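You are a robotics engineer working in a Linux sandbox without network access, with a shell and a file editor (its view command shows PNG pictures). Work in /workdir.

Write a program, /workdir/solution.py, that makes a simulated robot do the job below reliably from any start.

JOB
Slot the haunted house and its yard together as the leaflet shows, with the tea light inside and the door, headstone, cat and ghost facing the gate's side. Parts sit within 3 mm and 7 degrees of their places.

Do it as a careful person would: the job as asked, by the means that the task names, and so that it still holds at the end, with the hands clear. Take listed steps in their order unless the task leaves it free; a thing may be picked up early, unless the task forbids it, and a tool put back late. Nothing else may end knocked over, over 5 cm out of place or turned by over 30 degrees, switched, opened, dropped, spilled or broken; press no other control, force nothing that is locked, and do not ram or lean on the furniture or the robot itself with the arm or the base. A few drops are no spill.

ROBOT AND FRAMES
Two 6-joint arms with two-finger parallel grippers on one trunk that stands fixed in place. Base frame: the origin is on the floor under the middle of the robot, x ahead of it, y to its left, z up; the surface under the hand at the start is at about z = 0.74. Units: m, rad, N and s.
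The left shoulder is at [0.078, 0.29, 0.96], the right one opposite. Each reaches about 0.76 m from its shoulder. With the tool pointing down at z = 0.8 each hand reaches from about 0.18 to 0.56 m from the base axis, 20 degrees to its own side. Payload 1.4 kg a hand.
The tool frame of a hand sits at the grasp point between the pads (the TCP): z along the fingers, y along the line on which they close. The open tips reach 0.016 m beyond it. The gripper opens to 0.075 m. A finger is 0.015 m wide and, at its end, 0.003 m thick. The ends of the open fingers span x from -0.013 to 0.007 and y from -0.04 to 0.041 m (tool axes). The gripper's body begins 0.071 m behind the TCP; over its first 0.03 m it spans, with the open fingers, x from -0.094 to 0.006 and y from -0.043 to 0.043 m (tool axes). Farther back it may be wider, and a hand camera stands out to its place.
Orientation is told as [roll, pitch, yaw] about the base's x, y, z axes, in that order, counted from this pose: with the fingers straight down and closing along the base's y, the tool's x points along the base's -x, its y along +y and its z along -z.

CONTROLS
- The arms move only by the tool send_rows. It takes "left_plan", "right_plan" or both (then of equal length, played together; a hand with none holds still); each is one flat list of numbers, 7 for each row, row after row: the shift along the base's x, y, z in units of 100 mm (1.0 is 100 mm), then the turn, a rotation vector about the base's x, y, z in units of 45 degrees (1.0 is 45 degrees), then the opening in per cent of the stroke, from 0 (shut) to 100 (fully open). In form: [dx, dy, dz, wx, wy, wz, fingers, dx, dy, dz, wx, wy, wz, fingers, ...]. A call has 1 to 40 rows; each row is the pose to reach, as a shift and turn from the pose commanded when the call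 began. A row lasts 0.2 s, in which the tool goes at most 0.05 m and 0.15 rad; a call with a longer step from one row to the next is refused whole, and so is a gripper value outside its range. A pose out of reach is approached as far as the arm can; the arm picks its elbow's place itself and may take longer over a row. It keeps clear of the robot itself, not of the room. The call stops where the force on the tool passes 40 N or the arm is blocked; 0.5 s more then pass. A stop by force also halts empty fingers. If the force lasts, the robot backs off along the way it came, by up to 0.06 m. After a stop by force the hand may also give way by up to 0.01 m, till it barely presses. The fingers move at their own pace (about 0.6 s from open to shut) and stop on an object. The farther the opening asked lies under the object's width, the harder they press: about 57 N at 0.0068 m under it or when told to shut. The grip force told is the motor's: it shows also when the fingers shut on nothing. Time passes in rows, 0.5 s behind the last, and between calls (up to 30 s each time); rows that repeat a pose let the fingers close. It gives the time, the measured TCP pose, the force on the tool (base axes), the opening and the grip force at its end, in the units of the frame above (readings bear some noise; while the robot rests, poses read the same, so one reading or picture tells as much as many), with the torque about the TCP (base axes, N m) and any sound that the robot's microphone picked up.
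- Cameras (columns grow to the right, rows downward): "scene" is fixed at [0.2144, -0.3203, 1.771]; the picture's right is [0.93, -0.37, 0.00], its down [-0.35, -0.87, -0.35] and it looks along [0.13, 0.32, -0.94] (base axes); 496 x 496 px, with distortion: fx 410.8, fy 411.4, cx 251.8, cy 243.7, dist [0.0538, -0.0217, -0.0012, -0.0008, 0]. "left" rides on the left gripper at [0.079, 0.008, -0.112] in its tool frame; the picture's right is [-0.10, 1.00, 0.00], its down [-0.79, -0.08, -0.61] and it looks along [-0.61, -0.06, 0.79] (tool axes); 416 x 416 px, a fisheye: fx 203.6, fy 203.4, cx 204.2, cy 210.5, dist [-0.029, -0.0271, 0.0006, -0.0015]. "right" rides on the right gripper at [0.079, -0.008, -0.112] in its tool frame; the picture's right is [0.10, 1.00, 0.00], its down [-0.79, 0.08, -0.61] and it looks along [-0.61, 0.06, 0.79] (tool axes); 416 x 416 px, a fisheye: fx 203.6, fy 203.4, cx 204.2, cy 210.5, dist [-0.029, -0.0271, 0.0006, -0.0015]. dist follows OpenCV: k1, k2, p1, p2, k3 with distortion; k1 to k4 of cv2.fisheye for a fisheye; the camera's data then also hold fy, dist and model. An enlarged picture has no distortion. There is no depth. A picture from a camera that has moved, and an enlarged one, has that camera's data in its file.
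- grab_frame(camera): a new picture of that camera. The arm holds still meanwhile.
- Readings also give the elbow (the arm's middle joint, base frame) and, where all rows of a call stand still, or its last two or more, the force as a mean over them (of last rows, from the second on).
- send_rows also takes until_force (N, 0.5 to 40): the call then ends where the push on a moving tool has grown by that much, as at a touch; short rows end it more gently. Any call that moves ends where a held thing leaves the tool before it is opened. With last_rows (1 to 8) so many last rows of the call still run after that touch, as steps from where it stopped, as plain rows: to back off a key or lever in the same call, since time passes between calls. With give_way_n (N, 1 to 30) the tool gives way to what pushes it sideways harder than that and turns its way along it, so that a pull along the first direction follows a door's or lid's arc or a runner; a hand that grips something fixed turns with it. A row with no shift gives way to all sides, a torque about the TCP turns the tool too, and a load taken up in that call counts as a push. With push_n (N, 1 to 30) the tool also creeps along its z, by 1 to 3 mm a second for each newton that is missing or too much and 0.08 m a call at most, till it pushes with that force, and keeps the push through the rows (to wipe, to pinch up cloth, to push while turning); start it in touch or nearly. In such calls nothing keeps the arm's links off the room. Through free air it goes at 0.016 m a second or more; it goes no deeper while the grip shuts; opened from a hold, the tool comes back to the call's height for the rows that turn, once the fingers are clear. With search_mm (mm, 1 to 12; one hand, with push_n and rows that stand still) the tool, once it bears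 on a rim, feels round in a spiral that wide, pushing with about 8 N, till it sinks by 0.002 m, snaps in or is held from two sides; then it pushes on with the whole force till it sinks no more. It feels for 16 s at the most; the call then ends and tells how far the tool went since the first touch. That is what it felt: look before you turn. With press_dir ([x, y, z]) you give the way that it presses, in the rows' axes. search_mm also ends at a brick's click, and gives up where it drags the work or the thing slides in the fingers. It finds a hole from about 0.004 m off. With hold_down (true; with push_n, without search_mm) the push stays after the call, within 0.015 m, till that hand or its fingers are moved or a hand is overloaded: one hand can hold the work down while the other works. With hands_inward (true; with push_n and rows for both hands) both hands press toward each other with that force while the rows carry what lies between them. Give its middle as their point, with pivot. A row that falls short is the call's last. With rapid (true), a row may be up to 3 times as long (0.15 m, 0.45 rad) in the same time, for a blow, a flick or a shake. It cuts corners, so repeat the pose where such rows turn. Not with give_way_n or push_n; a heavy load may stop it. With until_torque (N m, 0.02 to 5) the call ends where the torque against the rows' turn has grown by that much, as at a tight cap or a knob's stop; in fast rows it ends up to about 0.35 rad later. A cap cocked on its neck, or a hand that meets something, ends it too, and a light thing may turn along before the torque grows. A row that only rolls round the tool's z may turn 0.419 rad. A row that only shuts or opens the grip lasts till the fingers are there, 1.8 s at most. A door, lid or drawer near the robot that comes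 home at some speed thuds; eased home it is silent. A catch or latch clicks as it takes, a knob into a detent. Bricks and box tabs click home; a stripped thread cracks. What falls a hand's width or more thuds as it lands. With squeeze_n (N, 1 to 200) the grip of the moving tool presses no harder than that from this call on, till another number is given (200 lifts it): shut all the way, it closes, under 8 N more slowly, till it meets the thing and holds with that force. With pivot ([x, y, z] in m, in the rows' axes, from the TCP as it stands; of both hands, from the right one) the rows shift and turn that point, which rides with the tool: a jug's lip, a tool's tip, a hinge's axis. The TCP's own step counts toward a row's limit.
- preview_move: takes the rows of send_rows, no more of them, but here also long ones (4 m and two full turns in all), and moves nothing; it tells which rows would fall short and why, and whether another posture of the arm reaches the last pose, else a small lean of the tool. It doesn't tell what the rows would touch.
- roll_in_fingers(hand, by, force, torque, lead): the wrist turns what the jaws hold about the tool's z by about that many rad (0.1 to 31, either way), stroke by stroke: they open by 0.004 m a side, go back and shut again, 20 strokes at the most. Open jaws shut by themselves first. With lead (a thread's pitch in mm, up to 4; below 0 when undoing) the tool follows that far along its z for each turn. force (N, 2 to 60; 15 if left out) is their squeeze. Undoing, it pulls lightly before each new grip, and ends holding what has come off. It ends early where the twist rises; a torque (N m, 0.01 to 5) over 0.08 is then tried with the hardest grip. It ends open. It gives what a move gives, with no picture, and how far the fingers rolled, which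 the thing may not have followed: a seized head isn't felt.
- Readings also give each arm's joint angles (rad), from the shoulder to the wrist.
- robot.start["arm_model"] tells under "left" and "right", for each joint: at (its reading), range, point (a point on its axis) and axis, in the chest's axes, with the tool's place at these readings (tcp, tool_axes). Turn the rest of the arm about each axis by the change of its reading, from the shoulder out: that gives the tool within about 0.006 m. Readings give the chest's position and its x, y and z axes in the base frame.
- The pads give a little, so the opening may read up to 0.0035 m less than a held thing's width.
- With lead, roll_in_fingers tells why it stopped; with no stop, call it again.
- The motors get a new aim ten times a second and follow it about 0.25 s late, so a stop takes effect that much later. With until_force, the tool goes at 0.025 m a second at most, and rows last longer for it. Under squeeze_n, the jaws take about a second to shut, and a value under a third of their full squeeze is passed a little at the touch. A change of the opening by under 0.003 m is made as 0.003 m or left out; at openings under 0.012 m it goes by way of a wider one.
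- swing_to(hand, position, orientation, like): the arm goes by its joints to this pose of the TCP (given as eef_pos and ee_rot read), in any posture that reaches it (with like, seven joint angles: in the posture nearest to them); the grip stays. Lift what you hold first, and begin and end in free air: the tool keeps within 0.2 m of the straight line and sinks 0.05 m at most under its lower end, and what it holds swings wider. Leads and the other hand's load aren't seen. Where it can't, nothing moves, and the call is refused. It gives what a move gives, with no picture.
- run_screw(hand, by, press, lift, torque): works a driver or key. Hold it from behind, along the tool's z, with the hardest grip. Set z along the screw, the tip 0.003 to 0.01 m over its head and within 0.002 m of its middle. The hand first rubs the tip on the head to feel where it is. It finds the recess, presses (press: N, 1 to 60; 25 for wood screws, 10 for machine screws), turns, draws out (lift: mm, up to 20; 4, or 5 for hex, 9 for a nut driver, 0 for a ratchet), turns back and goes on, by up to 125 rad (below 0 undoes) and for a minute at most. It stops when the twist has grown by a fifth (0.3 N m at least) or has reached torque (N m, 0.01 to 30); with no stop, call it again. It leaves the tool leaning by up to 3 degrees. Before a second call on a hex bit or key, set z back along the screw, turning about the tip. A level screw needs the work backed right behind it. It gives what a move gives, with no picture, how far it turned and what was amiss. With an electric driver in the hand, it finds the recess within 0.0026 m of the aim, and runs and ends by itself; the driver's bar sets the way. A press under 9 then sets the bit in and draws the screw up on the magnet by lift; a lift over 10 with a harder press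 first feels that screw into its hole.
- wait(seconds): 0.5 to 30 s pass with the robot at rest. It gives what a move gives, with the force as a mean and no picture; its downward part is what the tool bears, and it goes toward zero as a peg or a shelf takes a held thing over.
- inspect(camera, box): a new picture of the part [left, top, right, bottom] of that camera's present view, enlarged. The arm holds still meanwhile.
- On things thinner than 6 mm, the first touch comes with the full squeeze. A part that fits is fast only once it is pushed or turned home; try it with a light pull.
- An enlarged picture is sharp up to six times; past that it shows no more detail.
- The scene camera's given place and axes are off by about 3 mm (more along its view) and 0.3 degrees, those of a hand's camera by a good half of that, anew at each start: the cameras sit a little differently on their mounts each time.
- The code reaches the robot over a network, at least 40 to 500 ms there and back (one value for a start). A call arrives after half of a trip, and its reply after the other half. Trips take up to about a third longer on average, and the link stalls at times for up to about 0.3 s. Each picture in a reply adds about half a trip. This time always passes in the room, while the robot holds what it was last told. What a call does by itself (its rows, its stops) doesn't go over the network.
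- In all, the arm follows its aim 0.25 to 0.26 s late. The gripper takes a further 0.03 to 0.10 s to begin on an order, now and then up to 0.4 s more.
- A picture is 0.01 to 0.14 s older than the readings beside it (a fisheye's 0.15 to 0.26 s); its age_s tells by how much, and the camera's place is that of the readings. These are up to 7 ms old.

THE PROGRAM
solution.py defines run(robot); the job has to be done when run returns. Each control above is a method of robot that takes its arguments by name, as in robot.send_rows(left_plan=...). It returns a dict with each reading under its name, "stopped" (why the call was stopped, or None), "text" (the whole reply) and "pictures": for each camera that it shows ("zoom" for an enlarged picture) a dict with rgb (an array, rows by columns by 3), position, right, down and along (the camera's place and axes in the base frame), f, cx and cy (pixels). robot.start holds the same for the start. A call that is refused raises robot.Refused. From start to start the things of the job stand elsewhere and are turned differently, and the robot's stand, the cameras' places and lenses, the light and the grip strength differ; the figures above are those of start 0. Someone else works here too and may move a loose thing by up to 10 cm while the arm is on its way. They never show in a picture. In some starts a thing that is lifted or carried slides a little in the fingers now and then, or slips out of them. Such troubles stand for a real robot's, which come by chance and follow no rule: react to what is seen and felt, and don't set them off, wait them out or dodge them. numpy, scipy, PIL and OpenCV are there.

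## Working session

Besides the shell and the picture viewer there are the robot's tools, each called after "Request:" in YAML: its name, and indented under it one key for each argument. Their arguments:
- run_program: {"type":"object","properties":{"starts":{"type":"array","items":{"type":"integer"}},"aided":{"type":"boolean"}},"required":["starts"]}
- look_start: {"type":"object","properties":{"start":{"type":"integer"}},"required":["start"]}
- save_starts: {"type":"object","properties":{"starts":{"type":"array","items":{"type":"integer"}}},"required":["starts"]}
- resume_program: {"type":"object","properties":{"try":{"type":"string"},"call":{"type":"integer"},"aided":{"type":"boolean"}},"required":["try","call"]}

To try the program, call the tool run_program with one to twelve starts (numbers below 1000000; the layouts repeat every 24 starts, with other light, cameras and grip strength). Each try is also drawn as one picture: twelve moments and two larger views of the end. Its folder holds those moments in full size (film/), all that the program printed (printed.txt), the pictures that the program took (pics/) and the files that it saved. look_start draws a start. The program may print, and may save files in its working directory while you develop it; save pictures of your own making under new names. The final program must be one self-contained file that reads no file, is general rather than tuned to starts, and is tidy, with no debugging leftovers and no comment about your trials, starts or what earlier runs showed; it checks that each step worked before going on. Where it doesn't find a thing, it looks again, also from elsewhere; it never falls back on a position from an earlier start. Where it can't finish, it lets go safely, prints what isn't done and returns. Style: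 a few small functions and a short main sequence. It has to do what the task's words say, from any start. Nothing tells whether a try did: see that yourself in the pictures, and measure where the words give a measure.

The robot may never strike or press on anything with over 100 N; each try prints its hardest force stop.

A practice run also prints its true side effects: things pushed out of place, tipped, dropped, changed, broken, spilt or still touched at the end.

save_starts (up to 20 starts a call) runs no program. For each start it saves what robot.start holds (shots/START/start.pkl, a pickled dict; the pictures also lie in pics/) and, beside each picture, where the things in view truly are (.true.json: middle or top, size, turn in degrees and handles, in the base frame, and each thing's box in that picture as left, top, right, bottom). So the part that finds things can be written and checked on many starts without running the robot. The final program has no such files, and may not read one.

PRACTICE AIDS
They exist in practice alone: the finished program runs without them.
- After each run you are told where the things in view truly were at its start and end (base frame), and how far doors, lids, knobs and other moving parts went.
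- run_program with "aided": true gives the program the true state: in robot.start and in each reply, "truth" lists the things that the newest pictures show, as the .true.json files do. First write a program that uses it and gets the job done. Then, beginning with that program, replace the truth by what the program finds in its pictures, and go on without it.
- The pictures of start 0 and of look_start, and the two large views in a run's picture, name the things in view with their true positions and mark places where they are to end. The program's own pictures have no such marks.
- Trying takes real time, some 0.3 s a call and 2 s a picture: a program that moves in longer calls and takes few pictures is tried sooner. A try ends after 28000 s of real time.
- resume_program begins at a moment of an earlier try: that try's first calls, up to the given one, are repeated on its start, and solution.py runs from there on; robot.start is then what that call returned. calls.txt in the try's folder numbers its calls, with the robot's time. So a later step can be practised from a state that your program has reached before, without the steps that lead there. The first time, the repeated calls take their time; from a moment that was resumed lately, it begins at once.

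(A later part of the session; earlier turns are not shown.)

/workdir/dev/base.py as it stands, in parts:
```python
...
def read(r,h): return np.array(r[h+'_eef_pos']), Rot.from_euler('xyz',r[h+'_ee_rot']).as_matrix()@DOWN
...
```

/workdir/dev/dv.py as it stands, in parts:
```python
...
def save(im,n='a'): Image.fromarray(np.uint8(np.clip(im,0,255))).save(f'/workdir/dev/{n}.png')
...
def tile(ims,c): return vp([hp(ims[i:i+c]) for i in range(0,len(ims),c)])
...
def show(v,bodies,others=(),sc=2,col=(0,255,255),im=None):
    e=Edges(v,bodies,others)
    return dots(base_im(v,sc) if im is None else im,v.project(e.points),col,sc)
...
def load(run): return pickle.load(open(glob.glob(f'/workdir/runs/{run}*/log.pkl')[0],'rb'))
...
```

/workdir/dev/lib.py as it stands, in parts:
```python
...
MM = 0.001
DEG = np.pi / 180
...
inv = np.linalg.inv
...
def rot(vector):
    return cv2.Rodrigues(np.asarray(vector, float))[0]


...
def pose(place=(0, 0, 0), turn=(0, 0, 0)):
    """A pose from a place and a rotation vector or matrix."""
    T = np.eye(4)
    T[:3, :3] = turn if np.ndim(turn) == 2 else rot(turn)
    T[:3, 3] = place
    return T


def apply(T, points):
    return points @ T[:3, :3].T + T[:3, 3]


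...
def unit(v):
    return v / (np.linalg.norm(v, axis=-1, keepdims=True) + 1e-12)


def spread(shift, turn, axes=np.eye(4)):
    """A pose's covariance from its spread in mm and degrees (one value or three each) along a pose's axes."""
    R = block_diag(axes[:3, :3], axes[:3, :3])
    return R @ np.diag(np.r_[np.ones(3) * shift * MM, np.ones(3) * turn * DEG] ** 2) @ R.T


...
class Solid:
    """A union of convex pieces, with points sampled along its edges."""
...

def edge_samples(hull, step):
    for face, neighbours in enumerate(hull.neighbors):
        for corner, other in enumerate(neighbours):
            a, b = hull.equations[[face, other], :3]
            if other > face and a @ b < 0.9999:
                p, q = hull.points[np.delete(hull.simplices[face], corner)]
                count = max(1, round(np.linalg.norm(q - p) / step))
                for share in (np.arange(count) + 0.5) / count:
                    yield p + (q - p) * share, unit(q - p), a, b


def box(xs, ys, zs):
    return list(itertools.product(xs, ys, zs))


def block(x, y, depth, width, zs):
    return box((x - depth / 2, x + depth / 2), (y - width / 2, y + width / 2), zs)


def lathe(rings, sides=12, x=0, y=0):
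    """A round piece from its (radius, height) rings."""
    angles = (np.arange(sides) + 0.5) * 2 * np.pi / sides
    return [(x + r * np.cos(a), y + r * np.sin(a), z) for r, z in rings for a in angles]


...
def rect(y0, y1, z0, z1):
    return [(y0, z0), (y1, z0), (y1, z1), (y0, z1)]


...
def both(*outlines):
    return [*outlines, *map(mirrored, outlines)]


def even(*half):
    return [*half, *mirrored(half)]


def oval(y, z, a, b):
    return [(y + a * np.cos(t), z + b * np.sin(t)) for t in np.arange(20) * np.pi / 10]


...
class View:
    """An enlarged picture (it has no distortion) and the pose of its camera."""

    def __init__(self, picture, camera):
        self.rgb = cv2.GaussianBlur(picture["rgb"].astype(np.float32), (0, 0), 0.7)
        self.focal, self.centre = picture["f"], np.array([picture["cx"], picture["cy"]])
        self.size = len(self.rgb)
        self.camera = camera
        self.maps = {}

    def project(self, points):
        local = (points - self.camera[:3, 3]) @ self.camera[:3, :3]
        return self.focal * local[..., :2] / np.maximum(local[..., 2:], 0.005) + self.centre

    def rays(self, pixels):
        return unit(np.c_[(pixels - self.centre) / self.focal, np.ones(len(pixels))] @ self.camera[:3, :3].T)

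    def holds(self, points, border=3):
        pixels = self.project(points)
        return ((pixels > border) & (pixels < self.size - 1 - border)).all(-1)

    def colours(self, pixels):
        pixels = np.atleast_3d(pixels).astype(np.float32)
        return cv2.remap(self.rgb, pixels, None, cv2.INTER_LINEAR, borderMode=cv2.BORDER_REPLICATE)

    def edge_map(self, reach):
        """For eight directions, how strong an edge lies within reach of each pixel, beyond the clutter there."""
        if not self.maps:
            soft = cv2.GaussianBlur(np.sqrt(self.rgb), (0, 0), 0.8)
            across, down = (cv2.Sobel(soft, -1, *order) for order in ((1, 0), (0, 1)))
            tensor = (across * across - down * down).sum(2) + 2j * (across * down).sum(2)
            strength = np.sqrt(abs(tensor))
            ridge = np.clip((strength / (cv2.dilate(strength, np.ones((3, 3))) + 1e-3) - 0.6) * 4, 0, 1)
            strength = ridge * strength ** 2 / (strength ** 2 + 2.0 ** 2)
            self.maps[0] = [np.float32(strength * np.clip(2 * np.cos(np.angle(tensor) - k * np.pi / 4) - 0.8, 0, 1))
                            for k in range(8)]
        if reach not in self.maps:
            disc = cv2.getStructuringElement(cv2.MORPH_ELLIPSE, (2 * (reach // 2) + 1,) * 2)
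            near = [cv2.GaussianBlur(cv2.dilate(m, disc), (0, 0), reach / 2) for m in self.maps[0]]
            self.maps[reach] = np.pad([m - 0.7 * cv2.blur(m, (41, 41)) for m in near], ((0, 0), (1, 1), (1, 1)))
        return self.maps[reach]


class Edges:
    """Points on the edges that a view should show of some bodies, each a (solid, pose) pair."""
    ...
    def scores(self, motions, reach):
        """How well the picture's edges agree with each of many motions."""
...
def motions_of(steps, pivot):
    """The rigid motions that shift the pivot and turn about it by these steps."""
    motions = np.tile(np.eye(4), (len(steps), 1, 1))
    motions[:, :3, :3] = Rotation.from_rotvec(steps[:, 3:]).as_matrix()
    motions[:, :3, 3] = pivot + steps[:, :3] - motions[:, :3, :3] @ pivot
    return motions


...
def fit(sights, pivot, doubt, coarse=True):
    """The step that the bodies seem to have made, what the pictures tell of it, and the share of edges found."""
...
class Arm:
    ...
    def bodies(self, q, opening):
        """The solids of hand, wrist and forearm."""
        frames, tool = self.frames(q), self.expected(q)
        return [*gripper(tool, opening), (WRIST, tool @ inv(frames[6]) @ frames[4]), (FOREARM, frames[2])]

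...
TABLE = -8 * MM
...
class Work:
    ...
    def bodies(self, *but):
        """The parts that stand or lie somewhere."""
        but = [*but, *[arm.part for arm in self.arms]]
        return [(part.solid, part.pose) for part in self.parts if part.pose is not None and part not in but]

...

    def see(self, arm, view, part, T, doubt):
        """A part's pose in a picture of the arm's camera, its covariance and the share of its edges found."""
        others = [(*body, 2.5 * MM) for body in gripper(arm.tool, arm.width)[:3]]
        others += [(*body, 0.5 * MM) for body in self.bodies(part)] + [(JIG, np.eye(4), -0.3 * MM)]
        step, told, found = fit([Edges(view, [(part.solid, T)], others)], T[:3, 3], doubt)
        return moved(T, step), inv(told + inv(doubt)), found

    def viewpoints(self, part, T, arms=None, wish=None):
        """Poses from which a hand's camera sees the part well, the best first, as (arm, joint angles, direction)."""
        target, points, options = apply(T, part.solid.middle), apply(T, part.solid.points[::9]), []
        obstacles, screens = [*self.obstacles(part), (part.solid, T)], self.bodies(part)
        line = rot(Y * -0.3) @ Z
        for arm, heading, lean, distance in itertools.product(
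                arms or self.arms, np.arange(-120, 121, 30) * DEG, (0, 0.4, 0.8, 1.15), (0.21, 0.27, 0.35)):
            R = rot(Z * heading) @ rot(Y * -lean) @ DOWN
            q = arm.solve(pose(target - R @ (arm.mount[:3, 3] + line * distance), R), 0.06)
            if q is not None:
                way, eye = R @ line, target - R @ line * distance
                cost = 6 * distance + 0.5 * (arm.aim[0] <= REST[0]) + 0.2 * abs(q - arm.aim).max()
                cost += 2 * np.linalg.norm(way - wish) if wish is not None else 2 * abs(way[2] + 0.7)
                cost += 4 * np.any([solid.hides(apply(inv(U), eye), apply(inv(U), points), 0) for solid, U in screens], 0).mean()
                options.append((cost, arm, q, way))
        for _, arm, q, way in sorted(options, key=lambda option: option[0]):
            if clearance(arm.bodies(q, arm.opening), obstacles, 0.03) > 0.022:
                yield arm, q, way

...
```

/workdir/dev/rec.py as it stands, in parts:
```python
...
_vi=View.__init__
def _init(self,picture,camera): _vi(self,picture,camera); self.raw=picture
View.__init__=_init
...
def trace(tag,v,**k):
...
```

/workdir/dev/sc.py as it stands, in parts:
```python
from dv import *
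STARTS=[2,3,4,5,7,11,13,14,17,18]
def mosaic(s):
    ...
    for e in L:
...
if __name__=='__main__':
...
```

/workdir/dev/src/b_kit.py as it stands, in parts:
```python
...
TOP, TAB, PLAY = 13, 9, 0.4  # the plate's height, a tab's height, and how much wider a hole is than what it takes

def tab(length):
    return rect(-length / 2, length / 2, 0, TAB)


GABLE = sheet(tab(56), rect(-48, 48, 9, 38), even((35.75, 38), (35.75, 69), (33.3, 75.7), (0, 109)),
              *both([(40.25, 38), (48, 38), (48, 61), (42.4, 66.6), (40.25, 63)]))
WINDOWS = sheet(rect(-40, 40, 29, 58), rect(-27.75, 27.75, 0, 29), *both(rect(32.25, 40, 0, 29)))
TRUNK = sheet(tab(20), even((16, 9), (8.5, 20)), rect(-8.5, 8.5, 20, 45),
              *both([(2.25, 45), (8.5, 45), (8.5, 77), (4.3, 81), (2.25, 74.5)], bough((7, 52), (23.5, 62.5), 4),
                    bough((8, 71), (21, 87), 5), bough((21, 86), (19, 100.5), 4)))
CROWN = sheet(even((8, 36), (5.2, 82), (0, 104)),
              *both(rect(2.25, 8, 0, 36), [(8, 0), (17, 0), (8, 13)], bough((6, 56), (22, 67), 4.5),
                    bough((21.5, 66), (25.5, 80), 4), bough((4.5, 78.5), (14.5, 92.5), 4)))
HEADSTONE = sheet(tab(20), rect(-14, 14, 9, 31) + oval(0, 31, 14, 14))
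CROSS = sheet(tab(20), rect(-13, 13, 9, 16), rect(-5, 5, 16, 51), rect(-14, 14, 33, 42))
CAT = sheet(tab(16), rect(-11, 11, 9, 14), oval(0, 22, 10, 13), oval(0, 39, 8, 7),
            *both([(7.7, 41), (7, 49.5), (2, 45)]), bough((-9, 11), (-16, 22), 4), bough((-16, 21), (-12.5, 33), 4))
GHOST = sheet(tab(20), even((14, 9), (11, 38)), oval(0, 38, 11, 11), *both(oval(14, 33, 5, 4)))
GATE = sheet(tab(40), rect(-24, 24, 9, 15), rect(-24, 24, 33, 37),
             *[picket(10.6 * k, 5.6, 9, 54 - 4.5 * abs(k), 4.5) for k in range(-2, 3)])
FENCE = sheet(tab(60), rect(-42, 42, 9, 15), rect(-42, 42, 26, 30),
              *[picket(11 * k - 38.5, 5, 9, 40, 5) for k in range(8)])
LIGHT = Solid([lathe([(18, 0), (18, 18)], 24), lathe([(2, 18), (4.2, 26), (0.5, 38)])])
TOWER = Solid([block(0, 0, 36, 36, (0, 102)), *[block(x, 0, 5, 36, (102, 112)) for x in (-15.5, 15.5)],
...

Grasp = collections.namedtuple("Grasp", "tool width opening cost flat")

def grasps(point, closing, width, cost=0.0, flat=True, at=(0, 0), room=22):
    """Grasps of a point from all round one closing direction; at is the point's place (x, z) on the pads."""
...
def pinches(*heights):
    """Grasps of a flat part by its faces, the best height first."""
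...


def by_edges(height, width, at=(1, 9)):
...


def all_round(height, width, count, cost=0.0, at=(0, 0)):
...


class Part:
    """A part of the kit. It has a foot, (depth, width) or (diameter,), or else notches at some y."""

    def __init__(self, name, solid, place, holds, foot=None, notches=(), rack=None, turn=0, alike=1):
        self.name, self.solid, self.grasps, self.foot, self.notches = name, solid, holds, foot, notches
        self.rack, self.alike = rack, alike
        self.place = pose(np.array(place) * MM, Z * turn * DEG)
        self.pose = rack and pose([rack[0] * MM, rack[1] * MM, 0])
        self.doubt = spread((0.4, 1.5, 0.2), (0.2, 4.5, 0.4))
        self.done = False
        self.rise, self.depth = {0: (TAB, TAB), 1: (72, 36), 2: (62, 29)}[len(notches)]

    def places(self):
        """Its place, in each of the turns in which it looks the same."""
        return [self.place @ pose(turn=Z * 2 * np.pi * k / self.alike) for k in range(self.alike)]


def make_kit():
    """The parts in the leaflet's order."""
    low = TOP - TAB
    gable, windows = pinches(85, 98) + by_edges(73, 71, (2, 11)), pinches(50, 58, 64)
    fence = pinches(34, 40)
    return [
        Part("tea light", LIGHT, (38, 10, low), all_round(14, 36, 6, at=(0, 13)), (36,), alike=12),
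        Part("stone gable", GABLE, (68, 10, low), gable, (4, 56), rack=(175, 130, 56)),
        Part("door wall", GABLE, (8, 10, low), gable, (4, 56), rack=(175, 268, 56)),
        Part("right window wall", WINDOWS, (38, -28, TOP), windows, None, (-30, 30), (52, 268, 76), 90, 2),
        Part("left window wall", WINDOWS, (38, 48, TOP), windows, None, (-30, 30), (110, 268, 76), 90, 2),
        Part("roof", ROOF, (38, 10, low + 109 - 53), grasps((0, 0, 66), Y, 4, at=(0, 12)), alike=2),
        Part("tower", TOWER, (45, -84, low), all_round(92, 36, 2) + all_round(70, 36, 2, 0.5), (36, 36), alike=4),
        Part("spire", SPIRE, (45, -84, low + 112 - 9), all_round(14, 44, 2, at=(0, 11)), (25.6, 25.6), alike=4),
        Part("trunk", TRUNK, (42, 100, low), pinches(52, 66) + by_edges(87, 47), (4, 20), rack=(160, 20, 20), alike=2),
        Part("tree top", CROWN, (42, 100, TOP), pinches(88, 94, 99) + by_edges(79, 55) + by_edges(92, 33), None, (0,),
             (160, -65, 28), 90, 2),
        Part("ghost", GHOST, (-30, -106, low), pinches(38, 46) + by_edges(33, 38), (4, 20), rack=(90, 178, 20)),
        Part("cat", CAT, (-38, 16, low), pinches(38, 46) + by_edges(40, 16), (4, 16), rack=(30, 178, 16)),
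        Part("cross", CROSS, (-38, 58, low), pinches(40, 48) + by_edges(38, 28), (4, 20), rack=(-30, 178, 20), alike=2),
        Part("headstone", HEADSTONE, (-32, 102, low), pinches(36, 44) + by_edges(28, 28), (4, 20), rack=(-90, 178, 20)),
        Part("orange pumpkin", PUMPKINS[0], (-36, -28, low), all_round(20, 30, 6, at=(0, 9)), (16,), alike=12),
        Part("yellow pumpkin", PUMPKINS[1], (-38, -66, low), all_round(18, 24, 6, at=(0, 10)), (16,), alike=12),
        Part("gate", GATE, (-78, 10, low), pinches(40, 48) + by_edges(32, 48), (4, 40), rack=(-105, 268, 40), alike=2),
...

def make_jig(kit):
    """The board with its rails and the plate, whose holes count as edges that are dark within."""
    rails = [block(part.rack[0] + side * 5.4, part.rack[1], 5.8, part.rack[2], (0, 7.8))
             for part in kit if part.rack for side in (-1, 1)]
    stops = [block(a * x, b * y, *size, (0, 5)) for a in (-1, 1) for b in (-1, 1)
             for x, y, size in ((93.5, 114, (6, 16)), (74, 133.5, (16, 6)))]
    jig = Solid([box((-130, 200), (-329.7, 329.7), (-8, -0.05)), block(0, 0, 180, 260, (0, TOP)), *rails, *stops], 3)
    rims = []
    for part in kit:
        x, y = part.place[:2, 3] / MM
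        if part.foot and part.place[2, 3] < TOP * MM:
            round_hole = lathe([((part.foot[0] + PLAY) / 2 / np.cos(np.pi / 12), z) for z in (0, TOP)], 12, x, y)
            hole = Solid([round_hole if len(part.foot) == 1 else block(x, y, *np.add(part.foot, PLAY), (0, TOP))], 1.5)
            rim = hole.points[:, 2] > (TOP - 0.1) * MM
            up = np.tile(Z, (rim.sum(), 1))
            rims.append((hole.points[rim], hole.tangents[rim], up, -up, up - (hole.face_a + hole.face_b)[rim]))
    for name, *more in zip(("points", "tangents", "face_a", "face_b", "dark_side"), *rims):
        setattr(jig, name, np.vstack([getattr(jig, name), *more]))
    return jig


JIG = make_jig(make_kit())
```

View /workdir/dev/a.png

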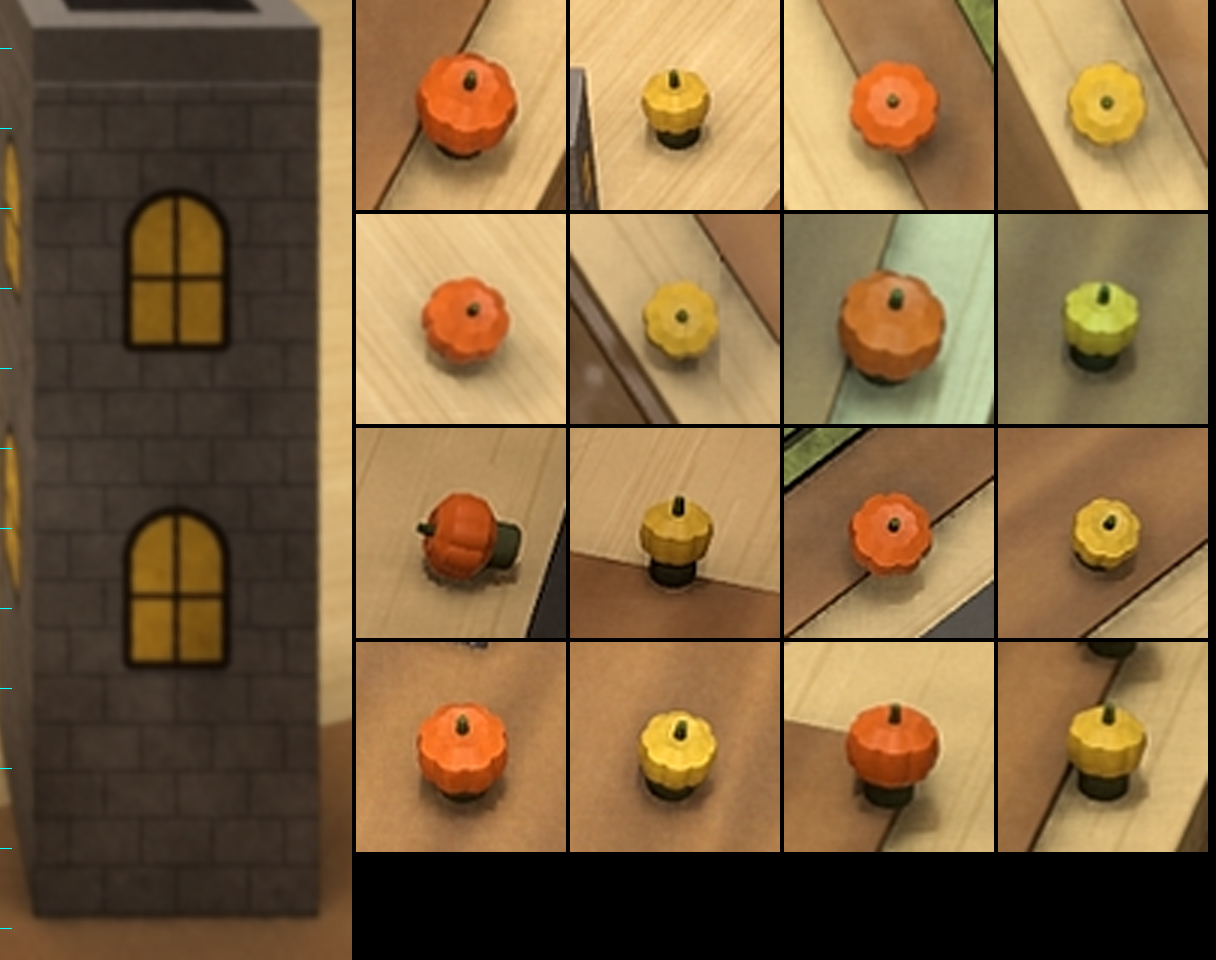

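```bash
cd /workdir/dev; python3 - <<'E'
s=open('src/b_kit.py').read()
a=s.index("LIGHT = Solid");b=s.index("Grasp = collections")
s=s[:a]+'''LIGHT = Solid([lathe([(18.1, 0), (18.1, 18)], 24), lathe([(2, 18), (4.2, 26), (0.5, 37.5)])])
PANES = [np.array([(x, y, z) for x in (17, 18.1) for y, z in rect(-5.5, 5.5, sill, sill + 12) + oval(0, sill + 12.5, 5.5, 5.5)])
         @ rot(Z * k * np.pi / 2) for sill in (33.3, 73.2) for k in range(4)]
TOWER = Solid([block(0, 0, 36, 36, (0, 103)), *[block(x, 0, 5.7, 36, (103, 112)) for x in (-15.15, 15.15)],
               *[block(0, y, 24.6, 5.7, (103, 112)) for y in (-15.15, 15.15)], *PANES])
SPIRE = Solid([block(0, 0, 24.2, 24.2, (0, 8)), block(0, 0, 44, 44, (8, 16.5)),
               block(0, 0, 42.5, 42.5, (16.5,)) + [(0, 0, 63.3)]])
ROOF = Solid([[(x, y, z) for x in (-length / 2, length / 2) for y, z in outline] for length, outline in (
    *[(86, slope) for slope in both([(53.9, 0), (56, 2.1), (2.1, 56), (0, 53.9)])],
    (54, even((17.9, 36), (0, 53.9))), (60, rect(-2.5, 2.5, 54, 68.5)))]
    + [[(x, y, z) for y in (-2.5, 2.5) for x, z in ((at - 6, 68.5), (at, 73), (at + 6, 68.5))] for at in range(-24, 25, 12)])


def pumpkin(radius, height):
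    body = [(radius * np.cos(t) ** 0.8, 8 + height / 2 * (1 + np.sin(t) / np.sin(1.1))) for t in np.linspace(-1.1, 1.1, 6)]
    return Solid([lathe([(8, 0), (8, 8)], 16), lathe(body, 16), lathe([(2.2, 8 + height), (1.4, 14 + height)], 6)], 1.5)


'''+s[b:]
a=s.index("class Part:");b=s.index("def make_jig")
s=s[:a]+'''class Part:
    """A part of the kit. It has a foot, (depth, width) or (diameter,), or else notches at some y.

    It sinks by depth into its place, having come down from rise. Its tone is given as by tones(), less the plate's.
    """

    def __init__(self, name, solid, place, holds, tone, foot=None, notches=(), rack=None, turn=0, alike=1, depth=TAB, rise=0):
        self.name, self.solid, self.grasps, self.tone, self.foot, self.notches = name, solid, holds, tone, foot, notches
        self.rack, self.alike, self.depth, self.rise = rack, alike, depth, max(rise, depth)
        self.place = pose(np.array(place) * MM, Z * turn * DEG)
        self.pose = rack and pose([rack[0] * MM, rack[1] * MM, 0])  # where it is now; None if that is not known
        self.doubt = spread(*IN_A_SLOT)
        self.slotted, self.done = bool(rack), False

    def places(self):
        """Its place, in each of the turns in which it looks the same."""
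        return [self.place @ pose(turn=Z * 2 * np.pi * k / self.alike) for k in range(self.alike)]


def make_kit():
    """The parts in the leaflet's order."""
    low = TOP - TAB
    purple, grey, brown, black = (0.35, 0.85, -0.5), (0.15, 0.44, -0.1), (0.42, 0.05, -0.55), (0.15, 0.45, -1.1)
    white, orange, yellow = (0.11, 0.41, 0.7), (0.77, -0.3, -0.05), (0.26, -0.45, 0.2)
    gable, fence = pinches(85, 98) + by_edges(73, 71, (2, 11)), pinches(34, 40)
    wall = dict(holds=pinches(50, 58, 64), tone=purple, notches=(-30, 30), turn=90, alike=2, depth=29, rise=62)
    return [
        Part("tea light", LIGHT, (38, 10, low), all_round(14, 36, 6, at=(0, 13)), white, (36,), alike=12),
        Part("stone gable", GABLE, (68, 10, low), gable, grey, (4, 56), rack=(175, 130, 56)),
        Part("door wall", GABLE, (8, 10, low), gable, purple, (4, 56), rack=(175, 268, 56)),
        Part("right window wall", WINDOWS, (38, -28, TOP), rack=(52, 268, 76), **wall),
        Part("left window wall", WINDOWS, (38, 48, TOP), rack=(110, 268, 76), **wall),
        Part("roof", ROOF, (38, 10, low + 109 - 54), grasps((0, 0, 64), Y, 5, at=(0, 11)) + grasps((0, 0, 63), X, 60, 1, at=(0, 11)),
             (0.19, 0.6, -0.4), (54, 0), alike=2, depth=18),
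        Part("tower", TOWER, (45, -84, low), all_round(92, 36, 2) + all_round(70, 36, 2, 0.5), grey, (36, 36), alike=4),
        Part("spire", SPIRE, (45, -84, low + 112 - 8), all_round(13, 44, 2, at=(0, 11)), orange, (24.2, 24.2), alike=4, depth=8),
        Part("trunk", TRUNK, (42, 100, low), pinches(52, 66) + by_edges(87, 47), brown, (4, 20), rack=(160, 20, 20), alike=2),
        Part("tree top", CROWN, (42, 100, TOP), pinches(88, 94, 99) + by_edges(79, 55) + by_edges(92, 33), brown,
             notches=(0,), rack=(160, -65, 28), turn=90, alike=2, depth=36, rise=72),
        Part("ghost", GHOST, (-30, -106, low), pinches(38, 46) + by_edges(33, 38), white, (4, 20), rack=(90, 178, 20)),
        Part("cat", CAT, (-38, 16, low), pinches(38, 46) + by_edges(40, 16), black, (4, 16), rack=(30, 178, 16)),
        Part("cross", CROSS, (-38, 58, low), pinches(40, 48) + by_edges(38, 28), white, (4, 20), rack=(-30, 178, 20)),
        Part("headstone", HEADSTONE, (-32, 102, low), pinches(36, 44) + by_edges(28, 28), grey, (4, 20), rack=(-90, 178, 20)),
        Part("orange pumpkin", pumpkin(15, 21), (-36, -28, TOP - 8), all_round(19, 29, 6, at=(0, 9)), orange, (16,),
             alike=12, depth=8),
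        Part("yellow pumpkin", pumpkin(12.6, 17.5), (-38, -66, TOP - 8), all_round(17, 24, 6, at=(0, 10)), yellow, (16,),
             alike=12, depth=8),
        Part("gate", GATE, (-78, 10, low), pinches(40, 48) + by_edges(32, 48), orange, (4, 40), rack=(-105, 268, 40)),
        Part("right fence", FENCE, (-78, -62, low), fence, black, (4, 60), rack=(-58, 268, 60)),
        Part("left fence", FENCE, (-78, 82, low), fence, black, (4, 60), rack=(-10, 268, 60)),
    ]


'''+s[b:]
s=s.replace("\n\ndef tab(length)","IN_A_SLOT = (0.4, 1.5, 0.2), (0.2, 4.5, 0.4)  # how far a part that stands in a rack may be shifted and turned\n\n\ndef tab(length)",1).replace("takes\nIN_A","takes\nIN_A")
open('src/b_kit.py','w').write(s)

s=open('src/a_geom.py').read()
s=s.replace('''

def edge_samples(''','''
    def rests(self, alike):
        """The poses in which it lies or stands firmly on level ground, with its middle over the origin."""
        hull, found = ConvexHull(self.corners), {}
        volumes = [ConvexHull(piece).volume for piece in self.pieces]
        centre = np.average([piece.mean(0) for piece in self.pieces], 0, volumes) * MM
        planes = np.unique(hull.equations.round(4), axis=0)
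        heights = -planes[:, :3] @ centre - planes[:, 3]
        for k, down in enumerate(planes[:, :3]):
            level = rot(np.arccos(np.clip(-down[2], -1, 1)) * unit(np.cross(down, -Z) + Y * 1e-9))
            tipped = unit(np.array(box((-0.04, 0.04), (-0.04, 0.04), (-1,)))) @ level
            if ((tipped @ planes[:, :3].T / heights).argmax(1) == k).all():
                around = np.cos(np.arctan2(down[1], down[0]) * alike) * (alike < 12) * (abs(down[2]) < 0.99)
                T = pose(-(level @ self.middle) * [1, 1, 0] - Z * (self.corners @ level[2]).min(), level)
                found.setdefault((round(down[2] * 4), round(around)), T)
        return list(found.values())


def edge_samples(''',1)
open('src/a_geom.py','w').write(s)

s=open('src/c_vision.py').read()
s=s.replace('''    def edge_map(self, reach):''','''    def silhouette(self, bodies, scale=1.0):
        """A mask of the pixels that these bodies, each a (solid, pose) pair, cover."""
        mask = np.zeros((round(self.size * scale),) * 2, np.float32)
        for solid, T in bodies:
            for piece in solid.pieces:
                pixels = np.clip((self.project(apply(T, piece * MM)) + 0.5) * scale - 0.5, -3000, 3000)
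                cv2.fillConvexPoly(mask, cv2.convexHull(np.int32(pixels * 8)), 1, shift=3)
        return mask

    def edge_map(self, reach):''',1)
open('src/c_vision.py','w').write(s)
E
git init -q 2>/dev/null; git mv -k x x 2>/dev/null; mv src/f_build.py src/h_build.py
cat > src/f_find.py <<'E'


# ---------------------------------------------------------------- finding loose parts

GROUND = np.dstack(np.meshgrid(np.arange(-0.2, 0.38, 0.002), np.arange(-0.6, 0.6, 0.002), [0.0], indexing="ij"))
GROUND_TONES = np.array([(0.2, 0.23, 0.28), (0.355, 0.155, 0.07), (0, 0, 0)])  # of table, board and plate


def storey(points):
    """0 over the table, 1 over the board and 2 over the plate."""
    x, y = points[..., 0] / MM, points[..., 1] / MM
    return ((abs(x - 35) < 165) & (abs(y) < 330)).astype(int) + ((abs(x) < 90) & (abs(y) < 130))


def ground_height(points):
    return np.array([TABLE, 0, TOP * MM])[storey(points)]


def tones(rgb):
    """Redness, blueness and brightness, as logarithms."""
    red, green, blue = np.moveaxis(np.log(rgb + 8), -1, 0)
    return np.stack([red - green, blue - green, (red + green + blue) / 3], -1)


def colour_cast(view):
    """What the camera and the light add to every tone, judged by the ground."""
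    points = GROUND[25:-30:5, ::5].reshape(-1, 3)
    points = points[view.holds(points)]
    return np.median(tones(view.colours(view.project(points)[None])[0]) - GROUND_TONES[storey(points)], 0)


def resemblance(work, view, cast, part):
    """How much each pixel looks like the part; where other parts are known to be, it tells nothing (0.3)."""
    apart = (tones(view.rgb) - cast - part.tone) / [0.15, 0.2, 0.45]
    like = 1 / (1 + ((apart ** 2).sum(-1) / 2.5) ** 2)
    covered = cv2.dilate(view.silhouette(work.bodies(part)), np.ones((3, 3)))
    return np.float32(np.where(covered > 0, np.minimum(like, 0.3), like))


def blobs(work, view, cast, part):
    """Places where something of the part's colour and size may lie, the likeliest first."""
    ground = GROUND + Z * np.sort(part.solid.reach)[0]
    like = cv2.remap(resemblance(work, view, cast, part), np.float32(view.project(ground)), None, cv2.INTER_LINEAR)
    size = max(np.sort(part.solid.reach)[:2].mean() / 0.002 * 0.7, 4)
    match = cv2.GaussianBlur(like, (0, 0), size) - cv2.GaussianBlur(like, (0, 0), 2.5 * size)
    for _ in range(4):
        best = np.unravel_index(match.argmax(), match.shape)
        if match[best] > 0.06:
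            yield ground[best]
        cv2.circle(match, (int(best[1]), int(best[0])), int(part.solid.radius / 0.002) + 5, 0, -1)


def outline_guesses(view, like, part, place):
    """Each resting pose and heading, shifted to where its outline covers most of the part's colour, with that score."""
    scale = min(1, 14 * np.linalg.norm(place - view.camera[:3, 3]) / view.focal / part.solid.radius)
    gain = np.pad(cv2.resize(2 * like - 1, (round(view.size * scale),) * 2, interpolation=cv2.INTER_AREA), 12, "edge")
    for rest in part.solid.rests(part.alike):
        for heading in np.arange(0, 360 / part.alike if abs(rest[2, 2]) > 0.99 and not part.rack else 360, 15 + 15 * (part.alike == 12)):
            T = pose([*place[:2], ground_height(place)], Z * heading * DEG) @ rest
            mask = view.silhouette([(part.solid, T)], scale)
            _, score, _, shift = cv2.minMaxLoc(cv2.matchTemplate(gain, mask, cv2.TM_CCORR))
            middle, eye = apply(T, part.solid.middle), view.camera[:3, 3]
            ray = view.rays(view.project(middle[None]) + (np.array(shift) - 12) / scale)[0]
            lift = ground_height(eye + ray * (middle[2] - eye[2]) / ray[2]) - ground_height(place)
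            yield score / 14 ** 2, pose(eye + ray * (middle[2] + lift - eye[2]) / ray[2] - middle) @ T


def identify(work, view, cast, part, place):
    """The part's best pose near a place in this picture, as (score, pose, doubt)."""
    like = resemblance(work, view, cast, part)
    guesses = sorted(outline_guesses(view, like, part, place), key=lambda guess: -guess[0])
    nudges = motions_of(np.array(list(itertools.product(*[(-2 * MM, 0, 2 * MM)] * 2, *[(0,)] * 4))), place)

    def edge_score(T):
        edges = Edges(view, [(part.solid, T)])
        return edges.scores(nudges, 6).max() / (len(edges.points) + 10) if len(edges.points) > 5 else -1

    best = (0, None, None)
    for T in sorted([T for score, T in guesses[:40] if score > guesses[0][0] - 0.35], key=edge_score)[-4:]:
        steady = T[2, 2] > 0.99 and part.solid is not ROOF
        doubt = spread((4, 4, 4), (0.3, 0.3, 8 if part.alike < 12 else 0.3) if steady else (6, 6, 10))
        T, doubt, found = work.see(view, part, T, doubt)
        mask = view.silhouette([(part.solid, T)])
        best = max(best, (found * np.sqrt((like * mask).sum() / (mask.sum() + 1)), T, doubt), key=lambda result: result[0])
    return best


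def spot(work, part, overview, look):
    """Seeks the part in an overview and in closer pictures, which look(points) takes. Returns whether it was found."""
    cast, best = colour_cast(overview), (0, None, None)
    for place in blobs(work, overview, cast, part):
        around = place + np.array(box(*[(-1, 1)] * 2, (0,))) * (part.solid.radius + 0.02)
        view = look(around)
        result = identify(work, view, cast, part, place)
        trace("spot", view, part=part.name, T=result[1], score=result[0], at=place / MM)
        best = max(best, result, key=lambda result: result[0])
        if best[0] > 0.55:
            break
    if best[0] > 0.4:
        _, part.pose, part.doubt = best
        part.slotted = False
    return best[0] > 0.4
E
python3 - <<'E'
s=open('/workdir/dev/src/e_world.py').read()
a=s.index("    def see(");b=s.index("    def viewpoints")
s=s[:a]+'''    def see(self, view, part, T, doubt):
        """A part's pose in a picture, the covariance of its middle's pose, and the share of its edges found."""
        others = [*view.screens, *[(*body, 0.5 * MM) for body in self.bodies(part)], (JIG, np.eye(4), -0.5 * MM)]
        pivot = apply(T, part.solid.middle)
        step, told, found = fit([Edges(view, [(part.solid, T)], others)], pivot, doubt)
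        return motions_of(step[None], pivot)[0] @ T, inv(told + inv(doubt)), found

'''+s[b:]
open('/workdir/dev/src/e_world.py','w').write(s)
s=open('/workdir/dev/src/c_vision.py').read()
s=s.replace('''    """An enlarged picture (it has no distortion) and the pose of its camera."""

    def __init__(self, picture, camera):''','''    """An enlarged picture (it has no distortion), its camera's pose, and the bodies that are right before it."""

    def __init__(self, picture, camera, screens=()):''').replace("        self.camera = camera\n","        self.camera, self.screens = camera, screens\n")
open('/workdir/dev/src/c_vision.py','w').write(s)
s=open('/workdir/dev/rec.py').read()
s=s.replace("def _init(self,picture,camera): _vi(self,picture,camera); self.raw=picture","def _init(self,picture,*a): _vi(self,picture,*a); self.raw=picture")
open('/workdir/dev/rec.py','w').write(s)
E
python3 build.py; cat > tf.py <<'E'
from sc import *
import lib,json
class Fake(Work):
    def __init__(s,p,cam): s.p,s.camera=p,cam;s.parts=make_kit();s.arms=[]
    def scene(s,pts,least=45):
        v=View(s.p,s.camera);px=v.project(pts);half=np.clip(np.ptp(px,axis=0).max()/2+16,least*2.1,500);mid=np.clip((px.min(0)+px.max(0))/2,0,1000);k=248/half
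        M=np.array([[k,0,248-k*mid[0]],[0,k,248-k*mid[1]]]);im=cv2.warpAffine(s.p['rgb'],M,(496,496),flags=cv2.INTER_CUBIC)
        return View(dict(rgb=im,f=s.p['f']*k,cx=k*s.p['cx']+M[0,2],cy=k*s.p['cy']+M[1,2]),s.camera)
last={}
def tr(tag,v,**k): last['v']=v;last['s']=last.get('s','')+f" {k['score']:.2f}"
lib.trace=tr
if __name__=='__main__':
  for p in make_kit():
    if not p.rack or p.name=='cat': print(p.name,[round(np.degrees(np.arccos(np.clip(r[2,2],-1,1)))) for r in p.solid.rests(p.alike)])
  ims=[]
  for s in [int(a) for a in sys.argv[1:]] or STARTS:
    p,cam,S=mosaic(s);w=Fake(p,cam);ov=w.scene(GROUND[::289,::599].reshape(-1,3))
    t=json.load(open(glob.glob(f'/workdir/shots/{s}/**/*scene*.true.json',recursive=True)[0]));t=t if isinstance(t,list) else t.get('things',t)
    for part in sorted([p for p in w.parts if p.pose is None],key=lambda p:-p.solid.radius):
        t0=time.time();last['s']='';ok=spot(w,part,ov,w.scene);o=f"{s} {part.name:15} {ok} {last['s']} {time.time()-t0:.1f}s"
        if ok:
            c=apply(part.pose,part.solid.middle);tt=[x for x in t if x['name'].endswith(part.name)]
            o+=f" tilt {np.degrees(np.arccos(min(1,part.pose[2,2]))):.0f} low {apply(part.pose,part.solid.corners)[:,2].min()/MM:.1f}"
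            o+=f" err {np.round((c-apply(S,np.array(tt[0]['centre']))-(0,0,0))/MM-(np.mean([apply(np.eye(4),make_kit()[3].solid.middle)+(.110,.268,0)],0)-apply(S,np.array(max([x['centre'] for x in t if x['name']=='window wall']))))/MM,1)} {tt[0]['tilt']}" if tt else f" {np.round(c/MM)}"
            v=w.scene(apply(part.pose,part.solid.corners),20);ims.append(cv2.resize(show(v,[(part.solid,part.pose)],sc=1),(150,150),interpolation=cv2.INTER_AREA))
        else: ims.append(np.zeros((150,150,3),np.uint8))
        print(o)
  save(tile(ims,12))
E
timeout 500 python3 tf.py
```

```text
tea light [90, 132, 0]
roof [90, 143, 127, 0, 180]
tower [0, 180]
spire [115, 39, 0]
cat [90, 106, 65, 0, 180, 96, 90]
orange pumpkin [90, 68, 116, 140, 0, 180]
yellow pumpkin [74, 116, 136, 0, 180]
2 roof            True  0.60 0.8s tilt 4 low -13.3 err [ 1.6 -6.  -4.3] 4
2 tower           True  0.84 0.4s tilt 0 low -7.6 err [-0.5 -0.5  0.4] 0
2 spire           True  0.56 0.5s tilt 0 low -5.0 err [ 2.  -5.7 -4.3] 0
2 tea light       True  0.66 0.4s tilt 0 low -0.2 err [-0.  -1.9 -0.4] 0
2 orange pumpkin  True  0.53 0.00 0.18 0.00 1.0s tilt 138 low -7.8 [-141.   -4.    7.]
2 yellow pumpkin  True  0.62 0.3s tilt 0 low -8.9 [ 250. -208.    7.]
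3 roof            True  0.79 0.8s tilt 8 low -15.2 err [ 2.5 -0.  -7.9] 9
3 tower           True  0.41 0.35 0.07 0.44 2.1s tilt 170 low -11.5 err [ -29.1 -554.2    0.1] 0
3 spire           True  0.65 0.6s tilt 0 low 1.5 err [ 0.  -0.4  2.2] 0
3 tea light       True  0.68 0.4s tilt 0 low -2.8 err [ 1.2 -0.2 -3. ] 0
3 orange pumpkin  True  0.49 0.31 0.12 0.10 1.1s tilt 175 low -0.7 [-125.  -70.   17.]
3 yellow pumpkin  True  0.46 0.12 0.12 0.10 1.1s tilt 0 low -7.9 [-149. -217.    8.]
4 roof            True  0.71 0.8s tilt 0 low -3.9 err [ 0.2  0.5 -2.9] 0
4 tower           True  0.52 0.42 0.66 1.2s tilt 169 low -9.7 err [-8.2 34.1 38.8] 90
4 spire           True  0.61 0.6s tilt 0 low -0.2 err [-0.5 -0.1  0.5] 0
4 tea light       True  0.73 0.4s tilt 0 low -3.5 err [ 0.4  0.6 -3.8] 0
4 orange pumpkin  True  0.51 0.29 0.14 0.7s tilt 142 low -8.3 [ 266. -241.    6.]
4 yellow pumpkin  True  0.42 0.24 0.09 0.28 1.4s tilt 0 low -8.0 [-154. -308.    8.]
5 roof            True  0.73 0.9s tilt 8 low -14.5 err [ 2.5 -5.2 -5.8] 9
5 tower           False  0.23 0.16 0.10 0.31 2.4s
5 spire           True  0.54 0.14 1.2s tilt 0 low -6.0 err [ 2.  -6.5 -5.3] 0
5 tea light       True  0.46 0.28 0.38 0.24 1.6s tilt 83 low -2.4 err [  5.5 -21.8  -1.2] 0
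5 orange pumpkin  True  0.53 0.00 0.55 0.30 1.2s tilt 67 low -0.2 [  57. -224.   14.]
5 yellow pumpkin  True  0.57 0.4s tilt 0 low -0.8 [ -83. -210.   15.]
7 roof            True  0.34 0.22 0.74 2.5s tilt 0 low -3.8 err [ 1.7 -2.8 -2.9] 0
7 tower           True  0.52 0.43 0.28 0.32 2.8s tilt 174 low -7.9 err [-262.4  791.8   39.7] 90
7 spire           True  0.53 0.5s tilt 0 low -7.7 err [ 3.4 -9.6 -7. ] 0
7 tea light       False  0.35 0.35 0.35 0.22 1.5s
7 orange pumpkin  False  0.00 0.00 0.14 0.20 1.0s
7 yellow pumpkin  False  0.11 0.27 0.7s
11 roof            True  0.80 1.0s tilt 6 low -13.9 err [ 2.7 -2.8 -5.9] 6
11 tower           True  0.64 0.4s tilt 171 low -11.1 err [-475.6  478.9   38.1] 90
11 spire           True  0.56 0.5s tilt 0 low 0.3 err [ 0.2 -0.   1. ] 0
11 tea light       True  0.68 0.3s tilt 0 low -2.7 err [ 1.6 -1.9 -2.9] 0
11 orange pumpkin  True  0.50 0.00 0.14 0.8s tilt 171 low -0.4 [-128.  -49.   17.]
11 yellow pumpkin  True  0.52 0.16 0.7s tilt 0 low -0.5 [-109. -197.   15.]
13 roof            True  0.13 0.44 0.28 0.20 3.5s tilt 3 low -13.8 err [ 3.5 -9.1 -5.6] 4
13 tower           True  0.31 0.61 1.1s tilt 179 low -7.9 err [  6.6 -12.9  -7.4] 0
13 spire           True  0.54 0.07 1.2s tilt 0 low -6.7 err [  3.1 -10.2  -6. ] 0
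13 tea light       True  0.46 0.41 0.40 0.44 1.5s tilt 85 low -10.6 err [-201.3  463.7  -10.1] 0
13 orange pumpkin  True  0.36 0.00 0.55 0.29 1.1s tilt 67 low -1.2 [  29. -224.   13.]
13 yellow pumpkin  False  0.11 0.29 0.7s
14 roof            True  0.67 0.9s tilt 4 low -6.4 err [-1.   1.2  2.9] 4
14 tower           True  0.05 0.48 0.81 1.7s tilt 0 low -9.0 err [ 0.2 -0.9 -0.9] 0
14 spire           True  0.66 0.5s tilt 0 low 0.6 err [-0.4  0.8  1.3] 0
14 tea light       True  0.72 0.3s tilt 0 low -6.6 err [ 1.5 -6.5 -6.9] 0
14 orange pumpkin  True  0.58 0.4s tilt 0 low 1.5 [ 110. -175.   19.]
14 yellow pumpkin  True  0.55 0.3s tilt 0 low -1.1 [ -57. -218.   15.]
17 roof            True  0.60 0.8s tilt 4 low -10.7 err [ 2.2 -4.4 -2.6] 4
17 tower           False  0.12 0.05 0.13 0.27 2.1s
17 spire           True  0.56 0.6s tilt 0 low -5.2 err [ 3.4 -7.9 -4.5] 0
17 tea light       True  0.32 0.62 0.9s tilt 0 low -12.9 err [  7.1 -21.2 -13.1] 0
17 orange pumpkin  True  0.50 0.00 0.00 0.32 0.9s tilt 0 low 0.6 [-126. -298.   18.]
17 yellow pumpkin  True  0.49 0.24 0.15 0.18 1.4s tilt 0 low -8.7 [-141. -234.    7.]
18 roof            True  0.58 0.9s tilt 4 low -5.9 err [0.3 3.4 2.3] 4
18 tower           True  0.26 0.12 0.41 0.39 2.1s tilt 166 low -12.7 err [-472.1  255.8   36.9] 90
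18 spire           True  0.55 0.6s tilt 0 low -5.0 err [ 4.8 -7.8 -4.3] 0
18 tea light       False  0.33 0.22 0.15 0.30 1.8s
18 orange pumpkin  False  0.00 0.00 0.00 0.00 0.6s
18 yellow pumpkin  False  0.16 0.16 0.30 1.0s
```

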